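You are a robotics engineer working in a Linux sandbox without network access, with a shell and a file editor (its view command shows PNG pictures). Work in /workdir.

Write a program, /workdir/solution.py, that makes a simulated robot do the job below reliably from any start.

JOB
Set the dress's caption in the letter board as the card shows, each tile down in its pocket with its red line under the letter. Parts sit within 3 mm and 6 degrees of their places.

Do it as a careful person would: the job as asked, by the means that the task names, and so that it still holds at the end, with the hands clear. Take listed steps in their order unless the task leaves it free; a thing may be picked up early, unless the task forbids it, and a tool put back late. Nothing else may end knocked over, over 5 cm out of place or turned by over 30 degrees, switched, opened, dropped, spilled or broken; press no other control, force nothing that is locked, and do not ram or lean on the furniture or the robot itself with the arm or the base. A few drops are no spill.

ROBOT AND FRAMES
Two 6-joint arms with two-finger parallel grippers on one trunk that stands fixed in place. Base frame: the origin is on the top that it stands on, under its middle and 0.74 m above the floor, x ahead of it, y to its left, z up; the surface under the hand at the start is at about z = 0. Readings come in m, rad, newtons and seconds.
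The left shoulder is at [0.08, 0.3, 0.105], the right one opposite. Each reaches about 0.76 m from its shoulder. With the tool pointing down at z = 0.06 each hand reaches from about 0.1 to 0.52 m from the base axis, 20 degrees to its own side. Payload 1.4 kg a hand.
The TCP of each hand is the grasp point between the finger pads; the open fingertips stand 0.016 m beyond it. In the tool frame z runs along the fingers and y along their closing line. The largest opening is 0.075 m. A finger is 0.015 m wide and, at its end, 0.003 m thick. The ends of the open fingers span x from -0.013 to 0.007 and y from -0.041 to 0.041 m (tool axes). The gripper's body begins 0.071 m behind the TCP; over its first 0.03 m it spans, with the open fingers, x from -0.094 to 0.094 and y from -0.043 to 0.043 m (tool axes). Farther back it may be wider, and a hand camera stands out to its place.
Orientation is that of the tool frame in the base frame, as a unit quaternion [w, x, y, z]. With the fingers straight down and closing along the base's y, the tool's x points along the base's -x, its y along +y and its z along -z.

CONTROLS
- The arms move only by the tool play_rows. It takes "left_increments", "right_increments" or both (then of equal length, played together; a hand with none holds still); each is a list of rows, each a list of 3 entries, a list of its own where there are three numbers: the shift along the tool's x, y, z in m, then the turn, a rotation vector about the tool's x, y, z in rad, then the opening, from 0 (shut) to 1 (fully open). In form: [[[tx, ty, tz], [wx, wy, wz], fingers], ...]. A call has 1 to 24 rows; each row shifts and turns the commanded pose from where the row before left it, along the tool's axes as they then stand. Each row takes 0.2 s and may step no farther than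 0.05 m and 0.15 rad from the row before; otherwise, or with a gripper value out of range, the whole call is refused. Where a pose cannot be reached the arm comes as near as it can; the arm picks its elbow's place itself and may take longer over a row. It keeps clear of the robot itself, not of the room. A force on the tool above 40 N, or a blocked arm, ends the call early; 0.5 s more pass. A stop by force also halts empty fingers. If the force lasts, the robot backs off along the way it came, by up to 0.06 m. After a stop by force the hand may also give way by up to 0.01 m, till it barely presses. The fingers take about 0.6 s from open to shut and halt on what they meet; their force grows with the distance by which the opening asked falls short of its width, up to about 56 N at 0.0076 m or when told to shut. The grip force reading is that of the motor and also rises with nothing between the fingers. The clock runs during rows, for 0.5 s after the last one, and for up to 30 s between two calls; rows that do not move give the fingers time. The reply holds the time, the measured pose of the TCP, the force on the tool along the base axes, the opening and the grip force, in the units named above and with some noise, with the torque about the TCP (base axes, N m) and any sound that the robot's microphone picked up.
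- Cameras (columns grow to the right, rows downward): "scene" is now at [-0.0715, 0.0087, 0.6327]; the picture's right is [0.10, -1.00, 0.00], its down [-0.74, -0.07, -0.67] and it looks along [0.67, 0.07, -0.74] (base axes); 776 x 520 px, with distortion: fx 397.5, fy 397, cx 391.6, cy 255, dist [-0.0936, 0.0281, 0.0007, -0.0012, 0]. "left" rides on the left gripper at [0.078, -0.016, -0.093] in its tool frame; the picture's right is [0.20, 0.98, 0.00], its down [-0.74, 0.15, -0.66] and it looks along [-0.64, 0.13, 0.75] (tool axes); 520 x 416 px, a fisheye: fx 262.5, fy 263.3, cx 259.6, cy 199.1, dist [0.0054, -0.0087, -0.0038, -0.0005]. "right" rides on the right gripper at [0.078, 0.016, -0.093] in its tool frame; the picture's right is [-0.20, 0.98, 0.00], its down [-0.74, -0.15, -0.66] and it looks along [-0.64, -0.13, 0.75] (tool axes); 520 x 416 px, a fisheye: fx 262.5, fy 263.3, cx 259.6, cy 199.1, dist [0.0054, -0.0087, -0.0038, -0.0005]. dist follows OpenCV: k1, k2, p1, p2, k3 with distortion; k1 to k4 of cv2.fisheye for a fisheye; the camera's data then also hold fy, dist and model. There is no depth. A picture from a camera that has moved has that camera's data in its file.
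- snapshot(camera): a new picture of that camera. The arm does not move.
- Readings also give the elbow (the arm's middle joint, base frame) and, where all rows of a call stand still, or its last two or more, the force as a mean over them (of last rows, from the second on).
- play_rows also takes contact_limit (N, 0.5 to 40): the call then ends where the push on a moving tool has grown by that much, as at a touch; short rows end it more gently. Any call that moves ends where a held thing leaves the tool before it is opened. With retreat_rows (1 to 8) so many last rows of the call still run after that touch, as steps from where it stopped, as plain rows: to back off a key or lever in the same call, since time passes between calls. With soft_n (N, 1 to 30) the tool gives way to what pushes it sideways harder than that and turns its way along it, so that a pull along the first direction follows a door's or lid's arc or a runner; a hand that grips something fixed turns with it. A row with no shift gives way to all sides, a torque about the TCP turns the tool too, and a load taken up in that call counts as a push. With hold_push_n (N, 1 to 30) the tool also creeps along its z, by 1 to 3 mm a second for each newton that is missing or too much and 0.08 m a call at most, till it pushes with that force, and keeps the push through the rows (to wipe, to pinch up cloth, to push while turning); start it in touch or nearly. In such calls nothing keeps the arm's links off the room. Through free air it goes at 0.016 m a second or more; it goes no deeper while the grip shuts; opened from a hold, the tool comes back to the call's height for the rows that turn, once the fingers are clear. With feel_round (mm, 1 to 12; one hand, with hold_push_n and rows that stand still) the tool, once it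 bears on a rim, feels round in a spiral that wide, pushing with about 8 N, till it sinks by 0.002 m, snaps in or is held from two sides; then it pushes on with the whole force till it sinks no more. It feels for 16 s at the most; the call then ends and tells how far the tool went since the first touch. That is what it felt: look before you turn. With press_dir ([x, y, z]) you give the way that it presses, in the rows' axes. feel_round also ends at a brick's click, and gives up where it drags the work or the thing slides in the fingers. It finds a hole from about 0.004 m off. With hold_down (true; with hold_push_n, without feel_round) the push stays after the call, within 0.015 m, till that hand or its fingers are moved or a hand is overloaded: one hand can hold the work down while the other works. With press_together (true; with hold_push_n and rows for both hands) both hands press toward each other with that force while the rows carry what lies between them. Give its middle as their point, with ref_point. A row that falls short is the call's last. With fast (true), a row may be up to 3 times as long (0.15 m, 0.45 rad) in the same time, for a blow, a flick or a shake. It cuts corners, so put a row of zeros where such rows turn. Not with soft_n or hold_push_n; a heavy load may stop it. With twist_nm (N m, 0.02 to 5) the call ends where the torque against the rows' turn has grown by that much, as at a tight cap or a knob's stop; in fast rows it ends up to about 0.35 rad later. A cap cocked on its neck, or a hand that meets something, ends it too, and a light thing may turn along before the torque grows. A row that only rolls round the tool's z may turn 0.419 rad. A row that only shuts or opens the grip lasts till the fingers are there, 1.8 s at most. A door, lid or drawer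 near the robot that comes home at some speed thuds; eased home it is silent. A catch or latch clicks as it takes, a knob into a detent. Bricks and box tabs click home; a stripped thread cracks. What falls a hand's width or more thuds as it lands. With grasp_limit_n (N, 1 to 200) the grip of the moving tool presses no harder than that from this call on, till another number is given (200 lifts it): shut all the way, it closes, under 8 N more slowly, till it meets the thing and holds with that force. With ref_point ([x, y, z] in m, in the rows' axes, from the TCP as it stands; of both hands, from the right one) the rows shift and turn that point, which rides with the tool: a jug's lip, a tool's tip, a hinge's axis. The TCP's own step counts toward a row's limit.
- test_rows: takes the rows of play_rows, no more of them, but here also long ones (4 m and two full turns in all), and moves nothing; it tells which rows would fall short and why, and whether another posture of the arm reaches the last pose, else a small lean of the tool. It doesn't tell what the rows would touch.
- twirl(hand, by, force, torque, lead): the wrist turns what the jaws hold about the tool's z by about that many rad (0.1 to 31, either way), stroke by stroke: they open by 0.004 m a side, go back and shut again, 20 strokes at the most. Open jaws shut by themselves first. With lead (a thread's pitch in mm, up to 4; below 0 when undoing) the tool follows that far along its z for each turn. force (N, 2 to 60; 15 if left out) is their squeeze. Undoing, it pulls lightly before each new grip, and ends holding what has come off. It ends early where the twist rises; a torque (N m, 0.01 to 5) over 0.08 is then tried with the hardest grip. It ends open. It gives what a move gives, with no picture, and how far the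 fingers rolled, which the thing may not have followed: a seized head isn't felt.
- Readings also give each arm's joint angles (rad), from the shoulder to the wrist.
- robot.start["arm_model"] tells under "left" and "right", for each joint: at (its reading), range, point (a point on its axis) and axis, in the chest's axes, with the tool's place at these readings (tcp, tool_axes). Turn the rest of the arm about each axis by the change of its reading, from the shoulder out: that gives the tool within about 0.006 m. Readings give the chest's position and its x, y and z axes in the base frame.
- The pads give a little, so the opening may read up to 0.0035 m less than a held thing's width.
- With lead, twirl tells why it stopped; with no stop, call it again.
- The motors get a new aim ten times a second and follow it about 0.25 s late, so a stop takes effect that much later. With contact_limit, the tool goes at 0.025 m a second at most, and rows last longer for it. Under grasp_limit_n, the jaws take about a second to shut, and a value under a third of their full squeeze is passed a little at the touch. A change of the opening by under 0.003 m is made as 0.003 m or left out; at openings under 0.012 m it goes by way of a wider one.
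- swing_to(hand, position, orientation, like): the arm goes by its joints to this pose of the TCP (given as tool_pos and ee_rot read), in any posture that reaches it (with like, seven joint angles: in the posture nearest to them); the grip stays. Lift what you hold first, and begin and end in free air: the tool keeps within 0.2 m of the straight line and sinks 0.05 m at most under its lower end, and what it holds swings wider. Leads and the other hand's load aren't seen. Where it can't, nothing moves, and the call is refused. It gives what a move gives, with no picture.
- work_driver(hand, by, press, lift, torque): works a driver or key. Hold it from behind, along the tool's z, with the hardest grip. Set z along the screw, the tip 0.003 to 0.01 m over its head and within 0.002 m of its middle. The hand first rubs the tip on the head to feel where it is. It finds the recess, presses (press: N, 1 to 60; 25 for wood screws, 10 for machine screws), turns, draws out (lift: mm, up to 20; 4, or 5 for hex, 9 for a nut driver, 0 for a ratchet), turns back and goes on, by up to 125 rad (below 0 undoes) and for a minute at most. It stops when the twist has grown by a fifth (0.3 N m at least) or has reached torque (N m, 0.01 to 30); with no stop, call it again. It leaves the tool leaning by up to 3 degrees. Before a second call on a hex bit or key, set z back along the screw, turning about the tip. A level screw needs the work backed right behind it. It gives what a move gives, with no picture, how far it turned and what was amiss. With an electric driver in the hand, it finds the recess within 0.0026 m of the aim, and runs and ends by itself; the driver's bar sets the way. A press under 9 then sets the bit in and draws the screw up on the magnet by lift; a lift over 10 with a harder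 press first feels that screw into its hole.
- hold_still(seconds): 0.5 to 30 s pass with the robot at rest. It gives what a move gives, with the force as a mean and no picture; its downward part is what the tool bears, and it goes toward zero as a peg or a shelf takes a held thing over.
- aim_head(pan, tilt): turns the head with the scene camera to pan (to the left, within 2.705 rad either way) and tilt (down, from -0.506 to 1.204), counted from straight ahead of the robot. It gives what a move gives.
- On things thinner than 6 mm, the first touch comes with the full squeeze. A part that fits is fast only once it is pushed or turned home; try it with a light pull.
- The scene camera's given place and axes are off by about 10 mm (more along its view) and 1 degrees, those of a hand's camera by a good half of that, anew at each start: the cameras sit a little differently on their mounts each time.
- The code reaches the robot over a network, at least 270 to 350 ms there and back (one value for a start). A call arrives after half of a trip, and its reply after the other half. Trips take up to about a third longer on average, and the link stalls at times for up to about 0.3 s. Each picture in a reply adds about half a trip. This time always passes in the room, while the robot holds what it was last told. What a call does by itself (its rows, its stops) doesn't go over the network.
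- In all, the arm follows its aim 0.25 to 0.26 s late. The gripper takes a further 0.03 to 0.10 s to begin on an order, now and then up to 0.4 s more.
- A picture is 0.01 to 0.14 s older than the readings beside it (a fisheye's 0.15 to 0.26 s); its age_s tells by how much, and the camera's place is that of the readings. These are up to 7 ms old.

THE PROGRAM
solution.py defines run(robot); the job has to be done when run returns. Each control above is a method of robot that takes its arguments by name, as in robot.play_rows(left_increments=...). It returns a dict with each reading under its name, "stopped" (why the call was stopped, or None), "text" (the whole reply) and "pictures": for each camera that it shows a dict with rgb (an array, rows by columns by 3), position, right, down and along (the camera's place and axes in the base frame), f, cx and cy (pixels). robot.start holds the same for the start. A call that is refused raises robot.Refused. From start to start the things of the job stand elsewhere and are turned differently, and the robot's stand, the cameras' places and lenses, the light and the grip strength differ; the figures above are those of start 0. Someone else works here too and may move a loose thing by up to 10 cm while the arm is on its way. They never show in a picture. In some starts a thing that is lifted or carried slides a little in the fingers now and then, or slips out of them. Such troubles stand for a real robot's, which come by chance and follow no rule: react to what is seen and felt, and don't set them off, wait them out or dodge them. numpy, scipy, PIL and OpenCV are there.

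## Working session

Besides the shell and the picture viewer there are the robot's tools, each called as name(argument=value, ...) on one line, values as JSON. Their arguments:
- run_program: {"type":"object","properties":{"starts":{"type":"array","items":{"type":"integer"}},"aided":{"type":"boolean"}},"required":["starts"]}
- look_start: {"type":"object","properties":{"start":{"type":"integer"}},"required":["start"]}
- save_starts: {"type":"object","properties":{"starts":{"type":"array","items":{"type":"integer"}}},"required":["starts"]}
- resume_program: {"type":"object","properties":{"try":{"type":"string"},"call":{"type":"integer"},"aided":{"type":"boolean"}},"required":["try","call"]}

Start 0 reads:
t: 0.0
left_tool_pos: [0.3978, 0.2968, 0.1141]
left_ee_rot: [-0.01, 0.0, 1.0, -0.002]
left_ft_force: [0.7, 0.4, -0.3]
left_ft_torque: [0.03, 0.0, 0.0]
left_gripper_width: 0.075
left_gripper_force: 0.0
left_joint angles: [0.007, 0.449, 0.0, 1.319, 1.393, 1.567, 0.007]
left_elbow: [0.1948, 0.299, 0.343]
right_tool_pos: [0.3976, -0.2969, 0.1214]
right_ee_rot: [-0.015, 0.0, 1.0, 0.002]
right_ft_force: [0.8, 0.3, 0.2]
right_ft_torque: [0.0, -0.04, 0.01]
right_gripper_width: 0.075
right_gripper_force: 0.1
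right_joint angles: [0.007, 0.459, 0.0, 1.278, 1.435, 1.567, 0.007]
right_elbow: [0.197, -0.2991, 0.3419]
chest position: [0.0002, 0.0, 0.1051]
chest axes: [[1.0, 0.0, 0.0], [0.0, 1.0, 0.0], [0.0, 0.0, 1.0]]
head pan, tilt: [0.098, 0.836]
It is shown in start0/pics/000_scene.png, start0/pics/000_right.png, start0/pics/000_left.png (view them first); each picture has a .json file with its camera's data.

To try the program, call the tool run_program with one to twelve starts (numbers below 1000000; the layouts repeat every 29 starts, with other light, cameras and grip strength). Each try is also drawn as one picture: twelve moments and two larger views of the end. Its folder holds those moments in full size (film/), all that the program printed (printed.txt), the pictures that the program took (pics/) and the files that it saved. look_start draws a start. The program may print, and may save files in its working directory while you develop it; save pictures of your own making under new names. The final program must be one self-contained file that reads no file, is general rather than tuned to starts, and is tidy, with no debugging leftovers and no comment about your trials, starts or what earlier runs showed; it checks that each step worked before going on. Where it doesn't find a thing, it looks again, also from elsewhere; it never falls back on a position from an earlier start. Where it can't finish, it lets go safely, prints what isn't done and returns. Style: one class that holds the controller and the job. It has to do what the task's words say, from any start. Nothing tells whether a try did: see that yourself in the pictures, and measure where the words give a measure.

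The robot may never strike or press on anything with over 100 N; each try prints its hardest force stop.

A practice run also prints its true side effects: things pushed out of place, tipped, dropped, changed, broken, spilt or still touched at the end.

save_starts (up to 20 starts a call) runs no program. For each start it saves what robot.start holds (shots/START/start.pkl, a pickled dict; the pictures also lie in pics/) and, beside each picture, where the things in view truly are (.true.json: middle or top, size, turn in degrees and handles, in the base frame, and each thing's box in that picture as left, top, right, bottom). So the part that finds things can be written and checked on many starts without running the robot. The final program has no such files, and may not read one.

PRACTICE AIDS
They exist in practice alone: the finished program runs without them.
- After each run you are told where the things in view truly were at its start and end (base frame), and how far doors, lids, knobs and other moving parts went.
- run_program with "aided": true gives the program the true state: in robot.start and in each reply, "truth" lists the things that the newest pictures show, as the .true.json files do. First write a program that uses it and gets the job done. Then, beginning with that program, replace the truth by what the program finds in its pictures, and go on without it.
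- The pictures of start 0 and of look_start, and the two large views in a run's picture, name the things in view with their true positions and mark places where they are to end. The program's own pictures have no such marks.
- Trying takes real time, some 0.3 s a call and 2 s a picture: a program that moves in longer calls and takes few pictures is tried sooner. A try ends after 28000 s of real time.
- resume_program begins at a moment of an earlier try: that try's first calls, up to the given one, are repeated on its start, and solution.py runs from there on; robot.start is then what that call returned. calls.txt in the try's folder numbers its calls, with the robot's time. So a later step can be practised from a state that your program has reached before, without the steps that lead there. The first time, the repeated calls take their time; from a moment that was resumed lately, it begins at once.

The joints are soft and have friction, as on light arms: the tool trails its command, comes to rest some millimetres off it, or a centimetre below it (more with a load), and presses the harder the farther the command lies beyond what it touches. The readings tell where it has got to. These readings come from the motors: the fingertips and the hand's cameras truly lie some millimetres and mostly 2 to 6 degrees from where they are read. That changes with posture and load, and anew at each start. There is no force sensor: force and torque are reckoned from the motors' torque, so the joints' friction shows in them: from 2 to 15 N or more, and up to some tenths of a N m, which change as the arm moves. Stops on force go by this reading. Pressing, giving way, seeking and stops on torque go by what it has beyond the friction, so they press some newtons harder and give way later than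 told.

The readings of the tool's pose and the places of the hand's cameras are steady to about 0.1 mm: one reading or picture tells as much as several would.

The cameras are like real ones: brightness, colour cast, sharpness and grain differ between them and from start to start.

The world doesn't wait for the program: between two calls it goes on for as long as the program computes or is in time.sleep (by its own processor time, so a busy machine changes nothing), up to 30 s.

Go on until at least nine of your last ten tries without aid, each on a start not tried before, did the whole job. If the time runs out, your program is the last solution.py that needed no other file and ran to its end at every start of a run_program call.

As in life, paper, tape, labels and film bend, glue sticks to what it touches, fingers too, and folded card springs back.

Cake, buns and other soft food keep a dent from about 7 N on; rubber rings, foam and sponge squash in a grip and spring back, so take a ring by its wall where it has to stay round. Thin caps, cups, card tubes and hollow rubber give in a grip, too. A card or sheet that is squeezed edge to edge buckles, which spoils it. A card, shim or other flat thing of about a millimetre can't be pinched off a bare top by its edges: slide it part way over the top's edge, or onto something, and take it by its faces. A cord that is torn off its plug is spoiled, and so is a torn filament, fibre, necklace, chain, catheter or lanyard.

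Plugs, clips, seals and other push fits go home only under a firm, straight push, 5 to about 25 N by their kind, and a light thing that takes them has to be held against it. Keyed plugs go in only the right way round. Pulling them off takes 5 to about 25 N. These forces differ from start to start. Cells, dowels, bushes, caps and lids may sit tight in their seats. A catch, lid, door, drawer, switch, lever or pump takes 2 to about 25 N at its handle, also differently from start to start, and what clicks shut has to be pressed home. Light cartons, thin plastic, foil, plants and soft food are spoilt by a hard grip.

```bash
cd /workdir; ls -laR . | head -50; cat start0/pics/*.json; nproc; free -g; python3 -c "import cv2, scipy, numpy, sys; print(cv2.__version__, scipy.__version__, numpy.__version__, sys.version)"
```

```text
.:
total 16
drwxr-xr-x  4 agent agent 4096 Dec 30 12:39 .
drwxr-xr-x 22 root  root  4096 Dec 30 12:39 ..
drwxr-xr-x  2 agent agent 4096 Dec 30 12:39 pics
drwxr-xr-x  3 agent agent 4096 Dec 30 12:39 start0

./pics:
total 8
drwxr-xr-x 2 agent agent 4096 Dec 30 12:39 .
drwxr-xr-x 4 agent agent 4096 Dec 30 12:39 ..

./start0:
total 12
drwxr-xr-x 3 agent agent 4096 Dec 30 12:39 .
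drwxr-xr-x 4 agent agent 4096 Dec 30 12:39 ..
drwxr-xr-x 2 agent agent 4096 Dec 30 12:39 pics

./start0/pics:
total 1112
drwxr-xr-x 2 agent agent   4096 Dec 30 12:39 .
drwxr-xr-x 3 agent agent   4096 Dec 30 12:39 ..
-rw-r--r-- 1 agent agent    277 Jan  1  1970 000_left.json
-rw-r--r-- 1 agent agent 315719 Jan  1  1970 000_left.png
-rw-r--r-- 1 agent agent    277 Jan  1  1970 000_right.json
-rw-r--r-- 1 agent agent 275036 Jan  1  1970 000_right.png
-rw-r--r-- 1 agent agent    277 Jan  1  1970 000_scene.json
-rw-r--r-- 1 agent agent 516440 Jan  1  1970 000_scene.png
{"position": [0.3231, 0.2809, 0.2085], "right": [-0.2021, 0.9794, -0.0015], "down": [0.7505, 0.1558, 0.6423], "along": [0.6293, 0.1287, -0.7664], "f": 262.5, "cx": 259.6, "cy": 199.1, "fy": 263.3, "dist": [0.0054, -0.0087, -0.0038, -0.0005], "model": "fisheye", "age_s": 0.198}{"position": [0.3223, -0.2809, 0.217], "right": [0.203, 0.9792, -0.0039], "down": [0.7568, -0.1543, 0.6351], "along": [0.6213, -0.1319, -0.7724], "f": 262.5, "cx": 259.6, "cy": 199.1, "fy": 263.3, "dist": [0.0054, -0.0087, -0.0038, -0.0005], "model": "fisheye", "age_s": 0.203}{"position": [-0.0715, 0.0087, 0.6327], "right": [0.0975, -0.9952, 0.0], "down": [-0.739, -0.0724, -0.6698], "along": [0.6666, 0.0653, -0.7425], "f": 397.5, "cx": 391.6, "cy": 255.0, "fy": 397.0, "dist": [-0.0936, 0.0281, 0.0007, -0.0012, 0], "model": "radial", "age_s": 0.114}2
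               total        used        free      shared  buff/cache   available
Mem:               3           0           3           0           0           3
Swap:              0           0           0
4.12.0 1.16.1 2.3.5 3.13.15 (main, Aug  5 2026, 12:25:43) [GCC 15.3.0]
```

View /workdir/start0/pics/000_scene.png

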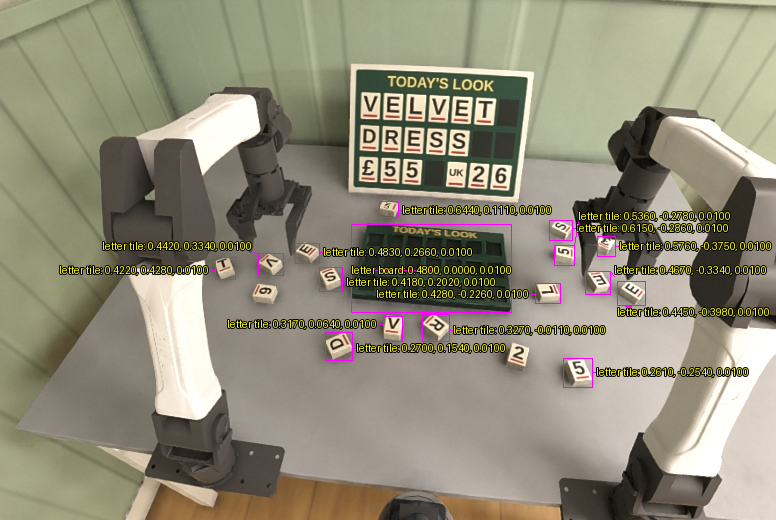

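View /workdir/start0/pics/000_right.png

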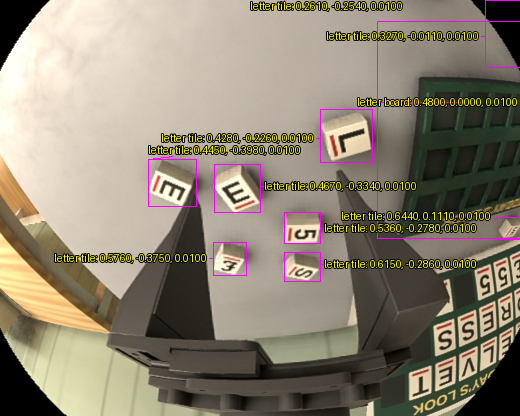

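View /workdir/start0/pics/000_left.png

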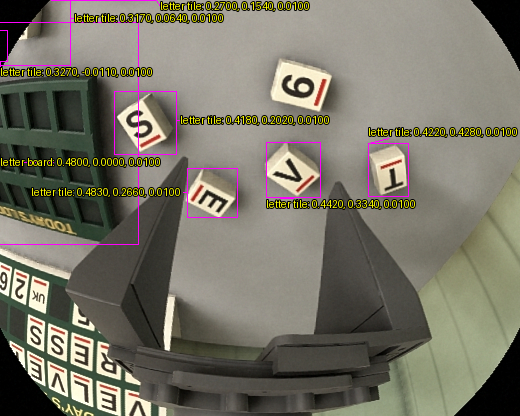

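save_starts(starts=[0,1,2,3,4,5,6,7,8,9,10,11,12,13,14,15,16,17,18,19])

```text
shots/0: start.pkl, pics/000_scene.true.json, pics/000_right.true.json, pics/000_left.true.json
shots/1: start.pkl, pics/000_scene.true.json, pics/000_right.true.json, pics/000_left.true.json
shots/2: start.pkl, pics/000_scene.true.json, pics/000_right.true.json, pics/000_left.true.json
shots/3: start.pkl, pics/000_scene.true.json, pics/000_right.true.json, pics/000_left.true.json
shots/4: start.pkl, pics/000_scene.true.json, pics/000_right.true.json, pics/000_left.true.json
shots/5: start.pkl, pics/000_scene.true.json, pics/000_right.true.json, pics/000_left.true.json
shots/6: start.pkl, pics/000_scene.true.json, pics/000_right.true.json, pics/000_left.true.json
shots/7: start.pkl, pics/000_scene.true.json, pics/000_right.true.json, pics/000_left.true.json
shots/8: start.pkl, pics/000_scene.true.json, pics/000_right.true.json, pics/000_left.true.json
shots/9: start.pkl, pics/000_scene.true.json, pics/000_right.true.json, pics/000_left.true.json
shots/10: start.pkl, pics/000_scene.true.json, pics/000_right.true.json, pics/000_left.true.json
shots/11: start.pkl, pics/000_scene.true.json, pics/000_right.true.json, pics/000_left.true.json
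shots/12: start.pkl, pics/000_scene.true.json, pics/000_right.true.json, pics/000_left.true.json
shots/13: start.pkl, pics/000_scene.true.json, pics/000_right.true.json, pics/000_left.true.json
shots/14: start.pkl, pics/000_scene.true.json, pics/000_right.true.json, pics/000_left.true.json
shots/15: start.pkl, pics/000_scene.true.json, pics/000_right.true.json, pics/000_left.true.json
shots/16: start.pkl, pics/000_scene.true.json, pics/000_right.true.json, pics/000_left.true.json
shots/17: start.pkl, pics/000_scene.true.json, pics/000_right.true.json, pics/000_left.true.json
shots/18: start.pkl, pics/000_scene.true.json, pics/000_right.true.json, pics/000_left.true.json
shots/19: start.pkl, pics/000_scene.true.json, pics/000_right.true.json, pics/000_left.true.json
```

look_start(start=1)

```text
t: 0.0
left_tool_pos: [0.3974, 0.2971, 0.1134]
left_ee_rot: [-0.011, 0.0, 1.0, -0.001]
left_ft_force: [0.2, -0.2, 0.3]
left_ft_torque: [0.02, 0.0, -0.01]
left_gripper_width: 0.0751
left_gripper_force: 0.2
left_joint angles: [0.007, 0.45, 0.0, 1.321, 1.393, 1.569, 0.007]
left_elbow: [0.195, 0.299, 0.3432]
right_tool_pos: [0.398, -0.2969, 0.1205]
right_ee_rot: [-0.015, -0.001, 1.0, 0.002]
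right_ft_force: [0.0, 0.0, 0.7]
right_ft_torque: [-0.01, -0.01, -0.02]
right_gripper_width: 0.0751
right_gripper_force: 0.1
right_joint angles: [0.007, 0.461, 0.0, 1.279, 1.431, 1.567, 0.005]
right_elbow: [0.1968, -0.2988, 0.3411]
chest position: [-0.0, -0.0001, 0.1049]
chest axes: [[1.0, 0.0, 0.0], [0.0, 1.0, 0.0], [0.0, 0.0, 1.0]]
head pan, tilt: [0.094, 0.881]
pictures: runs/002_start1/pics/000_scene.png, runs/002_start1/pics/000_right.png, runs/002_start1/pics/000_left.png
```

save_starts(starts=[20,21,22,23,24,25,26,27,28,29,30,31,32,33,34,35,36,37,38,39])

```text
shots/20: start.pkl, pics/000_scene.true.json, pics/000_right.true.json, pics/000_left.true.json
shots/21: start.pkl, pics/000_scene.true.json, pics/000_right.true.json, pics/000_left.true.json
shots/22: start.pkl, pics/000_scene.true.json, pics/000_right.true.json, pics/000_left.true.json
shots/23: start.pkl, pics/000_scene.true.json, pics/000_right.true.json, pics/000_left.true.json
shots/24: start.pkl, pics/000_scene.true.json, pics/000_right.true.json, pics/000_left.true.json
shots/25: start.pkl, pics/000_scene.true.json, pics/000_right.true.json, pics/000_left.true.json
shots/26: start.pkl, pics/000_scene.true.json, pics/000_right.true.json, pics/000_left.true.json
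shots/27: start.pkl, pics/000_scene.true.json, pics/000_right.true.json, pics/000_left.true.json
shots/28: start.pkl, pics/000_scene.true.json, pics/000_right.true.json, pics/000_left.true.json
shots/29: start.pkl, pics/000_scene.true.json, pics/000_right.true.json, pics/000_left.true.json
shots/30: start.pkl, pics/000_scene.true.json, pics/000_right.true.json, pics/000_left.true.json
shots/31: start.pkl, pics/000_scene.true.json, pics/000_right.true.json, pics/000_left.true.json
shots/32: start.pkl, pics/000_scene.true.json, pics/000_right.true.json, pics/000_left.true.json
shots/33: start.pkl, pics/000_scene.true.json, pics/000_right.true.json, pics/000_left.true.json
shots/34: start.pkl, pics/000_scene.true.json, pics/000_right.true.json, pics/000_left.true.json
shots/35: start.pkl, pics/000_scene.true.json, pics/000_right.true.json, pics/000_left.true.json
shots/36: start.pkl, pics/000_scene.true.json, pics/000_right.true.json, pics/000_left.true.json
shots/37: start.pkl, pics/000_scene.true.json, pics/000_right.true.json, pics/000_left.true.json
shots/38: start.pkl, pics/000_scene.true.json, pics/000_right.true.json, pics/000_left.true.json
shots/39: start.pkl, pics/000_scene.true.json, pics/000_right.true.json, pics/000_left.true.json
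```

```bash
cd /workdir; ls shots/0 shots/0/pics; cat shots/0/pics/000_scene.true.json; echo; python3 -c "
import pickle
s=pickle.load(open('shots/0/start.pkl','rb'))
for k,v in s.items():
    if k=='pictures':
        for c,p in v.items(): print(c,{a:(b if a!='rgb' else b.shape) for a,b in p.items()})
    else: print(k,':',v)
"
```

```text
shots/0:
pics
start.pkl

shots/0/pics:
000_left.json
000_left.png
000_left.true.json
000_right.json
000_right.png
000_right.true.json
000_scene.json
000_scene.png
000_scene.true.json
{"time_s": 0.0, "things": [{"name": "letter board", "centre": [0.48, 0.0, 0.01], "size": [0.302, 0.2, 0.019], "yaw": -90.0, "tilt": 0, "foot_top_z": [0.0, 0.019], "box": [351, 224, 511, 312]}, {"name": "letter tile", "centre": [0.317, 0.064, 0.01], "size": [0.03, 0.038, 0.02], "yaw": -92.0, "tilt": 0, "foot_top_z": [0.0, 0.02], "box": [383, 316, 402, 341]}, {"name": "letter tile", "centre": [0.467, -0.334, 0.01], "size": [0.03, 0.038, 0.02], "yaw": 106.0, "tilt": 0, "foot_top_z": [0.0, 0.02], "box": [585, 271, 610, 294]}, {"name": "letter tile", "centre": [0.428, -0.226, 0.01], "size": [0.03, 0.038, 0.02], "yaw": 10.0, "tilt": 0, "foot_top_z": [0.0, 0.02], "box": [535, 283, 560, 303]}, {"name": "letter tile", "centre": [0.442, 0.334, 0.01], "size": [0.03, 0.038, 0.02], "yaw": 153.0, "tilt": 0, "foot_top_z": [0.0, 0.02], "box": [258, 253, 283, 275]}, {"name": "letter tile", "centre": [0.445, -0.398, 0.01], "size": [0.03, 0.038, 0.02], "yaw": -42.0, "tilt": 0, "foot_top_z": [0.0, 0.02], "box": [617, 281, 645, 305]}, {"name": "letter tile", "centre": [0.422, 0.428, 0.01], "size": [0.03, 0.038, 0.02], "yaw": -55.0, "tilt": 0, "foot_top_z": [0.0, 0.02], "box": [215, 257, 235, 279]}, {"name": "letter tile", "centre": [0.27, 0.154, 0.01], "size": [0.03, 0.038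, 0.02], "yaw": 35.0, "tilt": 0, "foot_top_z": [0.0, 0.02], "box": [325, 332, 352, 360]}, {"name": "letter tile", "centre": [0.327, -0.011, 0.01], "size": [0.03, 0.038, 0.02], "yaw": 143.0, "tilt": 0, "foot_top_z": [0.0, 0.02], "box": [422, 314, 449, 341]}, {"name": "letter tile", "centre": [0.483, 0.266, 0.01], "size": [0.03, 0.038, 0.02], "yaw": -24.0, "tilt": 0, "foot_top_z": [0.0, 0.02], "box": [295, 243, 319, 263]}, {"name": "letter tile", "centre": [0.418, 0.202, 0.01], "size": [0.03, 0.038, 0.02], "yaw": 124.0, "tilt": 0, "foot_top_z": [0.0, 0.02], "box": [319, 267, 342, 291]}, {"name": "letter tile", "centre": [0.615, -0.286, 0.01], "size": [0.03, 0.038, 0.02], "yaw": -35.0, "tilt": 0, "foot_top_z": [0.0, 0.02], "box": [549, 220, 572, 240]}, {"name": "letter tile", "centre": [0.576, -0.375, 0.01], "size": [0.03, 0.038, 0.02], "yaw": -124.0, "tilt": 0, "foot_top_z": [0.0, 0.02], "box": [597, 236, 615, 256]}, {"name": "letter tile", "centre": [0.536, -0.278, 0.01], "size": [0.03, 0.038, 0.02], "yaw": -11.0, "tilt": 0, "foot_top_z": [0.0, 0.02], "box": [554, 245, 574, 265]}, {"name": "letter tile", "centre": [0.261, -0.254, 0.01], "size": [0.03, 0.038, 0.02], "yaw": -78.0, "tilt": 0, "foot_top_z": [0.0, 0.02], "box": [563, 358, 592, 387]}, {"name": "letter tile", "centre": [0.644, 0.111, 0.01], "size": [0.03, 0.038, 0.02], "yaw": -12.0, "tilt": 0, "foot_top_z": [0.0, 0.02], "box": [379, 201, 398, 217]}]}
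stopped : None
text : t: 0.0
left_tool_pos: [0.3978, 0.2968, 0.1141]
left_ee_rot: [-0.01, 0.0, 1.0, -0.002]
left_ft_force: [0.7, 0.4, -0.3]
left_ft_torque: [0.03, 0.0, 0.0]
left_gripper_width: 0.075
left_gripper_force: 0.0
left_joint angles: [0.007, 0.449, 0.0, 1.319, 1.393, 1.567, 0.007]
left_elbow: [0.1948, 0.299, 0.343]
right_tool_pos: [0.3976, -0.2969, 0.1214]
right_ee_rot: [-0.015, 0.0, 1.0, 0.002]
right_ft_force: [0.8, 0.3, 0.2]
right_ft_torque: [0.0, -0.04, 0.01]
right_gripper_width: 0.075
right_gripper_force: 0.1
right_joint angles: [0.007, 0.459, 0.0, 1.278, 1.435, 1.567, 0.007]
right_elbow: [0.197, -0.2991, 0.3419]
chest position: [0.0002, 0.0, 0.1051]
chest axes: [[1.0, 0.0, 0.0], [0.0, 1.0, 0.0], [0.0, 0.0, 1.0]]
head pan, tilt: [0.098, 0.836]
t : 0.0
left_tool_pos : [0.3978, 0.2968, 0.1141]
left_ee_rot : [-0.01, 0.0, 1.0, -0.002]
left_ft_force : [0.7, 0.4, -0.3]
left_ft_torque : [0.03, 0.0, 0.0]
left_gripper_width : 0.075
left_gripper_force : 0.0
left_joint angles : [0.007, 0.449, 0.0, 1.319, 1.393, 1.567, 0.007]
left_elbow : [0.1948, 0.299, 0.343]
right_tool_pos : [0.3976, -0.2969, 0.1214]
right_ee_rot : [-0.015, 0.0, 1.0, 0.002]
right_ft_force : [0.8, 0.3, 0.2]
right_ft_torque : [0.0, -0.04, 0.01]
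right_gripper_width : 0.075
right_gripper_force : 0.1
right_joint angles : [0.007, 0.459, 0.0, 1.278, 1.435, 1.567, 0.007]
right_elbow : [0.197, -0.2991, 0.3419]
chest position : [0.0002, 0.0, 0.1051]
chest axes : [[1.0, 0.0, 0.0], [0.0, 1.0, 0.0], [0.0, 0.0, 1.0]]
head pan, tilt : [0.098, 0.836]
scene {'position': array([-0.0715,  0.0087,  0.6327]), 'right': array([ 0.0975, -0.9952,  0.    ]), 'down': array([-0.739 , -0.0724, -0.6698]), 'along': array([ 0.6666,  0.0653, -0.7425]), 'f': 397.5, 'cx': 391.6, 'cy': 255.0, 'fy': 397.0, 'dist': array([-0.0936,  0.0281,  0.0007, -0.0012,  0.    ]), 'model': 'radial', 'age_s': 0.114, 'rgb': (520, 776, 3)}
right {'position': array([ 0.3223, -0.2809,  0.217 ]), 'right': array([ 0.203 ,  0.9792, -0.0039]), 'down': array([ 0.7568, -0.1543,  0.6351]), 'along': array([ 0.6213, -0.1319, -0.7724]), 'f': 262.5, 'cx': 259.6, 'cy': 199.1, 'fy': 263.3, 'dist': array([ 0.0054, -0.0087, -0.0038, -0.0005]), 'model': 'fisheye', 'age_s': 0.203, 'rgb': (416, 520, 3)}
left {'position': array([0.3231, 0.2809, 0.2085]), 'right': array([-0.2021,  0.9794, -0.0015]), 'down': array([0.7505, 0.1558, 0.6423]), 'along': array([ 0.6293,  0.1287, -0.7664]), 'f': 262.5, 'cx': 259.6, 'cy': 199.1, 'fy': 263.3, 'dist': array([ 0.0054, -0.0087, -0.0038, -0.0005]), 'model': 'fisheye', 'age_s': 0.198, 'rgb': (416, 520, 3)}
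arm_model : {'left': {'at': [0.00698, 0.44907, 0.0, 1.31964, 1.39207, 1.56661, 0.00611], 'range': [[-2.58309, 3.01942], [-1.53589, 2.05949], [0.0, 0.0], [0.03491, 3.05433], [-1.53589, 1.53589], [0.03491, 3.10669], [-2.05949, 2.05949]], 'point': [[0.06, 0.3, -0.0409], [0.08, 0.2998, 0.0], [0.08, 0.2998, 0.0], [0.1946, 0.299, 0.2379], [0.4466, 0.2973, 0.2485], [0.4847, 0.2971, 0.1738], [0.4445, 0.2972, 0.1392]], 'axis': [[0.0, 0.0, -1.0], [0.0069, 1.0, 0.0], [0.0, 0.0, 0.0], [0.0069, 1.0, 0.0], [0.0069, 1.0, 0.0], [0.9998, -0.0069, -0.0191], [0.0192, 0.004, 0.9998]], 'slides': [False, False, False, False, False, False, False], 'tcp': [0.398, 0.2967, 0.0091], 'tool_axes': [[-0.9998, 0.0008, 0.0192], [0.0007, 1.0, -0.0041], [-0.0192, -0.004, -0.9998]]}, 'right': {'at': [0.00663, 0.45937, 0.0, 1.27758, 1.43396, 1.56783, 0.00663], 'range': [[-2.58309, 3.01942], [-1.53589, 2.05949], [0.0, 0.0], [0.03491, 3.05433], [-1.53589, 1.53589], [0.03491, 3.10669], [-2.05949, 2.05949]], 'point': [[0.06, -0.3, -0.0409], [0.08, -0.2998, 0.0], [0.08, -0.2998, 0.0], [0.197, -0.2991, 0.2367], [0.4486, -0.2974, 0.2553], [0.4859, -0.2971, 0.1802], [0.4454, -0.2973, 0.1461]], 'axis': [[0.0, 0.0, 1.0], [-0.0067, 1.0, 0.0], [0.0, 0.0, 0.0], [-0.0067, 1.0, 0.0], [-0.0067, 1.0, 0.0], [-0.9996, -0.0067, 0.0293], [-0.0293, 0.0029, -0.9996]], 'slides': [False, False, False, False, False, False, False], 'tcp': [0.3976, -0.2969, 0.0164], 'tool_axes': [[-0.9996, -0.0001, 0.0293], [0.0, 1.0, 0.0029], [-0.0293, 0.0029, -0.9996]]}}
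```

View /workdir/runs/002_start1/pics/000_scene.png

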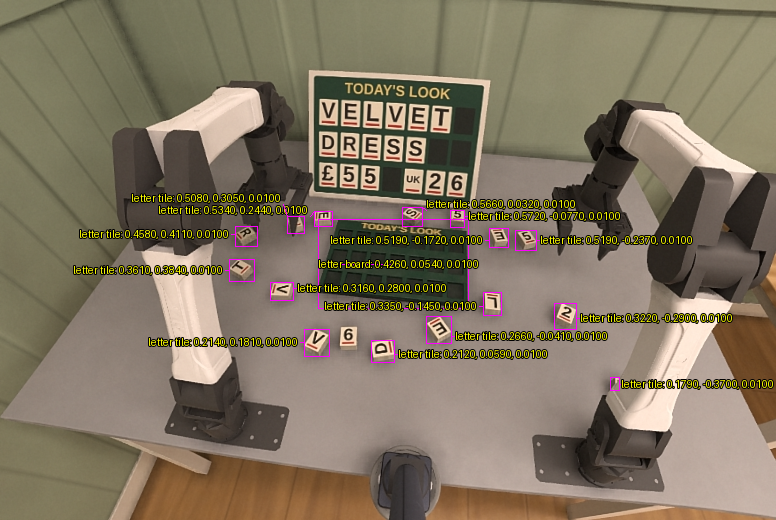

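```bash
cd /workdir; mkdir -p dev/out; cat > dev/mont.py <<'E'
import pickle, cv2, numpy as np, sys
def load(s): return pickle.load(open(f'/workdir/shots/{s}/start.pkl','rb'))
if __name__=='__main__':
    for k in range(0,30,6):
        ims=[]
        for s in range(k,k+6):
            im=load(s)['pictures']['scene']['rgb'][...,::-1].copy()
            cv2.putText(im,str(s),(10,30),0,1,(0,0,255),2)
            ims.append(im)
        cv2.imwrite(f'/workdir/dev/out/m{k}.png',np.vstack([np.hstack(ims[0:2]),np.hstack(ims[2:4]),np.hstack(ims[4:6])]))
E
python3 dev/mont.py; python3 - <<'E'
import json
for s in range(40):
    T={}
    for c in ['scene','left','right']:
        for t in json.load(open(f'/workdir/shots/{s}/pics/000_{c}.true.json'))['things']:
            T[(t['name'],tuple(t['centre']))]=t
    b=[t for t in T.values() if t['name']=='letter board']
    tl=[t for t in T.values() if t['name']=='letter tile']
    o=[t['name'] for t in T.values() if t['name'] not in('letter tile','letter board')]
    xs=[t['centre'][0] for t in tl]; ys=[t['centre'][1] for t in tl]
    print(s,b[0]['centre'],b[0]['size'],b[0]['yaw'],len(tl),set(tuple(t['size']) for t in tl),min(xs),max(xs),min(ys),max(ys),o, set(t['tilt'] for t in tl))
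E
```

```text
0 [0.48, 0.0, 0.01] [0.302, 0.2, 0.019] -90.0 15 {(0.03, 0.038, 0.02)} 0.261 0.644 -0.398 0.428 [] {0}
1 [0.426, 0.054, 0.01] [0.302, 0.2, 0.019] -91.0 15 {(0.03, 0.038, 0.02)} 0.179 0.572 -0.37 0.411 [] {0}
2 [0.492, 0.04, 0.01] [0.302, 0.2, 0.019] -87.0 15 {(0.03, 0.038, 0.02)} 0.19 0.629 -0.344 0.456 [] {0}
3 [0.308, -0.075, 0.01] [0.302, 0.2, 0.019] -164.0 15 {(0.03, 0.038, 0.02)} 0.236 0.653 -0.362 0.339 [] {0}
4 [0.435, -0.03, 0.01] [0.302, 0.2, 0.019] 0.0 15 {(0.03, 0.038, 0.02)} 0.141 0.584 -0.348 0.34 [] {0}
5 [0.536, -0.051, 0.01] [0.302, 0.2, 0.019] -90.0 15 {(0.03, 0.038, 0.02)} 0.23 0.675 -0.466 0.327 [] {0}
6 [0.523, 0.002, 0.01] [0.302, 0.2, 0.019] -94.0 15 {(0.03, 0.038, 0.02)} 0.188 0.622 -0.381 0.406 [] {0}
7 [0.47, 0.01, 0.01] [0.302, 0.2, 0.019] -90.0 15 {(0.03, 0.038, 0.02)} 0.229 0.687 -0.408 0.406 [] {0}
8 [0.548, 0.051, 0.01] [0.302, 0.2, 0.019] 94.0 15 {(0.03, 0.038, 0.02)} 0.213 0.706 -0.311 0.416 [] {0}
9 [0.515, -0.011, 0.01] [0.302, 0.2, 0.019] -88.0 15 {(0.03, 0.038, 0.02)} 0.26 0.731 -0.389 0.404 [] {0}
10 [0.424, -0.031, 0.01] [0.302, 0.2, 0.019] -94.0 15 {(0.03, 0.038, 0.02)} 0.144 0.607 -0.377 0.362 [] {0}
11 [0.466, 0.051, 0.01] [0.302, 0.2, 0.019] -96.0 15 {(0.03, 0.038, 0.02)} 0.17 0.637 -0.357 0.391 [] {0}
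12 [0.522, 0.049, 0.01] [0.302, 0.2, 0.019] -92.0 15 {(0.03, 0.038, 0.02)} 0.289 0.689 -0.235 0.402 [] {0}
13 [0.417, -0.025, 0.01] [0.302, 0.2, 0.019] 4.0 15 {(0.03, 0.038, 0.02)} 0.208 0.681 -0.466 0.362 [] {0}
14 [0.481, -0.016, 0.01] [0.302, 0.2, 0.019] -89.0 15 {(0.03, 0.038, 0.02)} 0.195 0.664 -0.317 0.368 [] {0}
15 [0.43, 0.05, 0.01] [0.302, 0.2, 0.019] -90.0 15 {(0.03, 0.038, 0.02)} 0.186 0.631 -0.335 0.475 [] {0}
16 [0.543, -0.016, 0.01] [0.302, 0.2, 0.019] -178.0 15 {(0.03, 0.038, 0.02)} 0.277 0.769 -0.383 0.35 [] {0}
17 [0.426, -0.029, 0.01] [0.302, 0.2, 0.019] -89.0 15 {(0.03, 0.038, 0.02)} 0.209 0.575 -0.386 0.373 [] {0}
18 [0.53, 0.05, 0.01] [0.302, 0.2, 0.019] -90.0 15 {(0.03, 0.038, 0.02)} 0.282 0.703 -0.369 0.474 [] {0}
19 [0.53, 0.05, 0.01] [0.302, 0.2, 0.019] -90.0 15 {(0.03, 0.038, 0.02)} 0.271 0.714 -0.358 0.391 [] {0}
20 [0.48, 0.05, 0.01] [0.302, 0.2, 0.019] -90.0 15 {(0.03, 0.038, 0.02)} 0.313 0.676 -0.325 0.432 [] {0}
21 [0.442, -0.017, 0.01] [0.302, 0.2, 0.019] -86.0 15 {(0.03, 0.038, 0.02)} 0.191 0.552 -0.4 0.371 [] {0}
22 [0.436, 0.0, 0.01] [0.302, 0.2, 0.019] 179.0 15 {(0.03, 0.038, 0.02)} 0.21 0.63 -0.406 0.422 [] {0}
23 [0.48, 0.05, 0.01] [0.302, 0.2, 0.019] -90.0 15 {(0.03, 0.038, 0.02)} 0.251 0.695 -0.344 0.467 [] {0}
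24 [0.412, 0.044, 0.01] [0.302, 0.2, 0.019] -92.0 15 {(0.03, 0.038, 0.02)} 0.137 0.659 -0.272 0.427 [] {0}
25 [0.393, 0.014, 0.01] [0.302, 0.2, 0.019] 6.0 15 {(0.03, 0.038, 0.02)} 0.157 0.587 -0.461 0.36 [] {0}
26 [0.48, 0.0, 0.01] [0.302, 0.2, 0.019] -90.0 15 {(0.03, 0.038, 0.02)} 0.205 0.711 -0.313 0.401 [] {0}
27 [0.48, 0.05, 0.01] [0.302, 0.2, 0.019] -90.0 15 {(0.03, 0.038, 0.02)} 0.274 0.64 -0.336 0.479 [] {0}
28 [0.53, -0.05, 0.01] [0.302, 0.2, 0.019] -90.0 15 {(0.03, 0.038, 0.02)} 0.21 0.618 -0.419 0.369 [] {0}
29 [0.48, 0.0, 0.01] [0.302, 0.2, 0.019] -90.0 15 {(0.03, 0.038, 0.02)} 0.261 0.644 -0.398 0.428 [] {0}
30 [0.426, 0.054, 0.01] [0.302, 0.2, 0.019] -91.0 15 {(0.03, 0.038, 0.02)} 0.179 0.572 -0.37 0.411 [] {0}
31 [0.492, 0.04, 0.01] [0.302, 0.2, 0.019] -87.0 15 {(0.03, 0.038, 0.02)} 0.19 0.629 -0.344 0.456 [] {0}
32 [0.308, -0.075, 0.01] [0.302, 0.2, 0.019] -164.0 15 {(0.03, 0.038, 0.02)} 0.236 0.653 -0.362 0.339 [] {0}
33 [0.435, -0.03, 0.01] [0.302, 0.2, 0.019] 0.0 15 {(0.03, 0.038, 0.02)} 0.141 0.584 -0.348 0.34 [] {0}
34 [0.536, -0.051, 0.01] [0.302, 0.2, 0.019] -90.0 15 {(0.03, 0.038, 0.02)} 0.23 0.675 -0.466 0.327 [] {0}
35 [0.523, 0.002, 0.01] [0.302, 0.2, 0.019] -94.0 15 {(0.03, 0.038, 0.02)} 0.188 0.622 -0.381 0.406 [] {0}
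36 [0.47, 0.01, 0.01] [0.302, 0.2, 0.019] -90.0 15 {(0.03, 0.038, 0.02)} 0.229 0.687 -0.408 0.406 [] {0}
37 [0.548, 0.051, 0.01] [0.302, 0.2, 0.019] 94.0 15 {(0.03, 0.038, 0.02)} 0.213 0.706 -0.311 0.416 [] {0}
38 [0.515, -0.011, 0.01] [0.302, 0.2, 0.019] -88.0 15 {(0.03, 0.038, 0.02)} 0.26 0.731 -0.389 0.404 [] {0}
39 [0.424, -0.031, 0.01] [0.302, 0.2, 0.019] -94.0 15 {(0.03, 0.038, 0.02)} 0.144 0.607 -0.377 0.362 [] {0}
```

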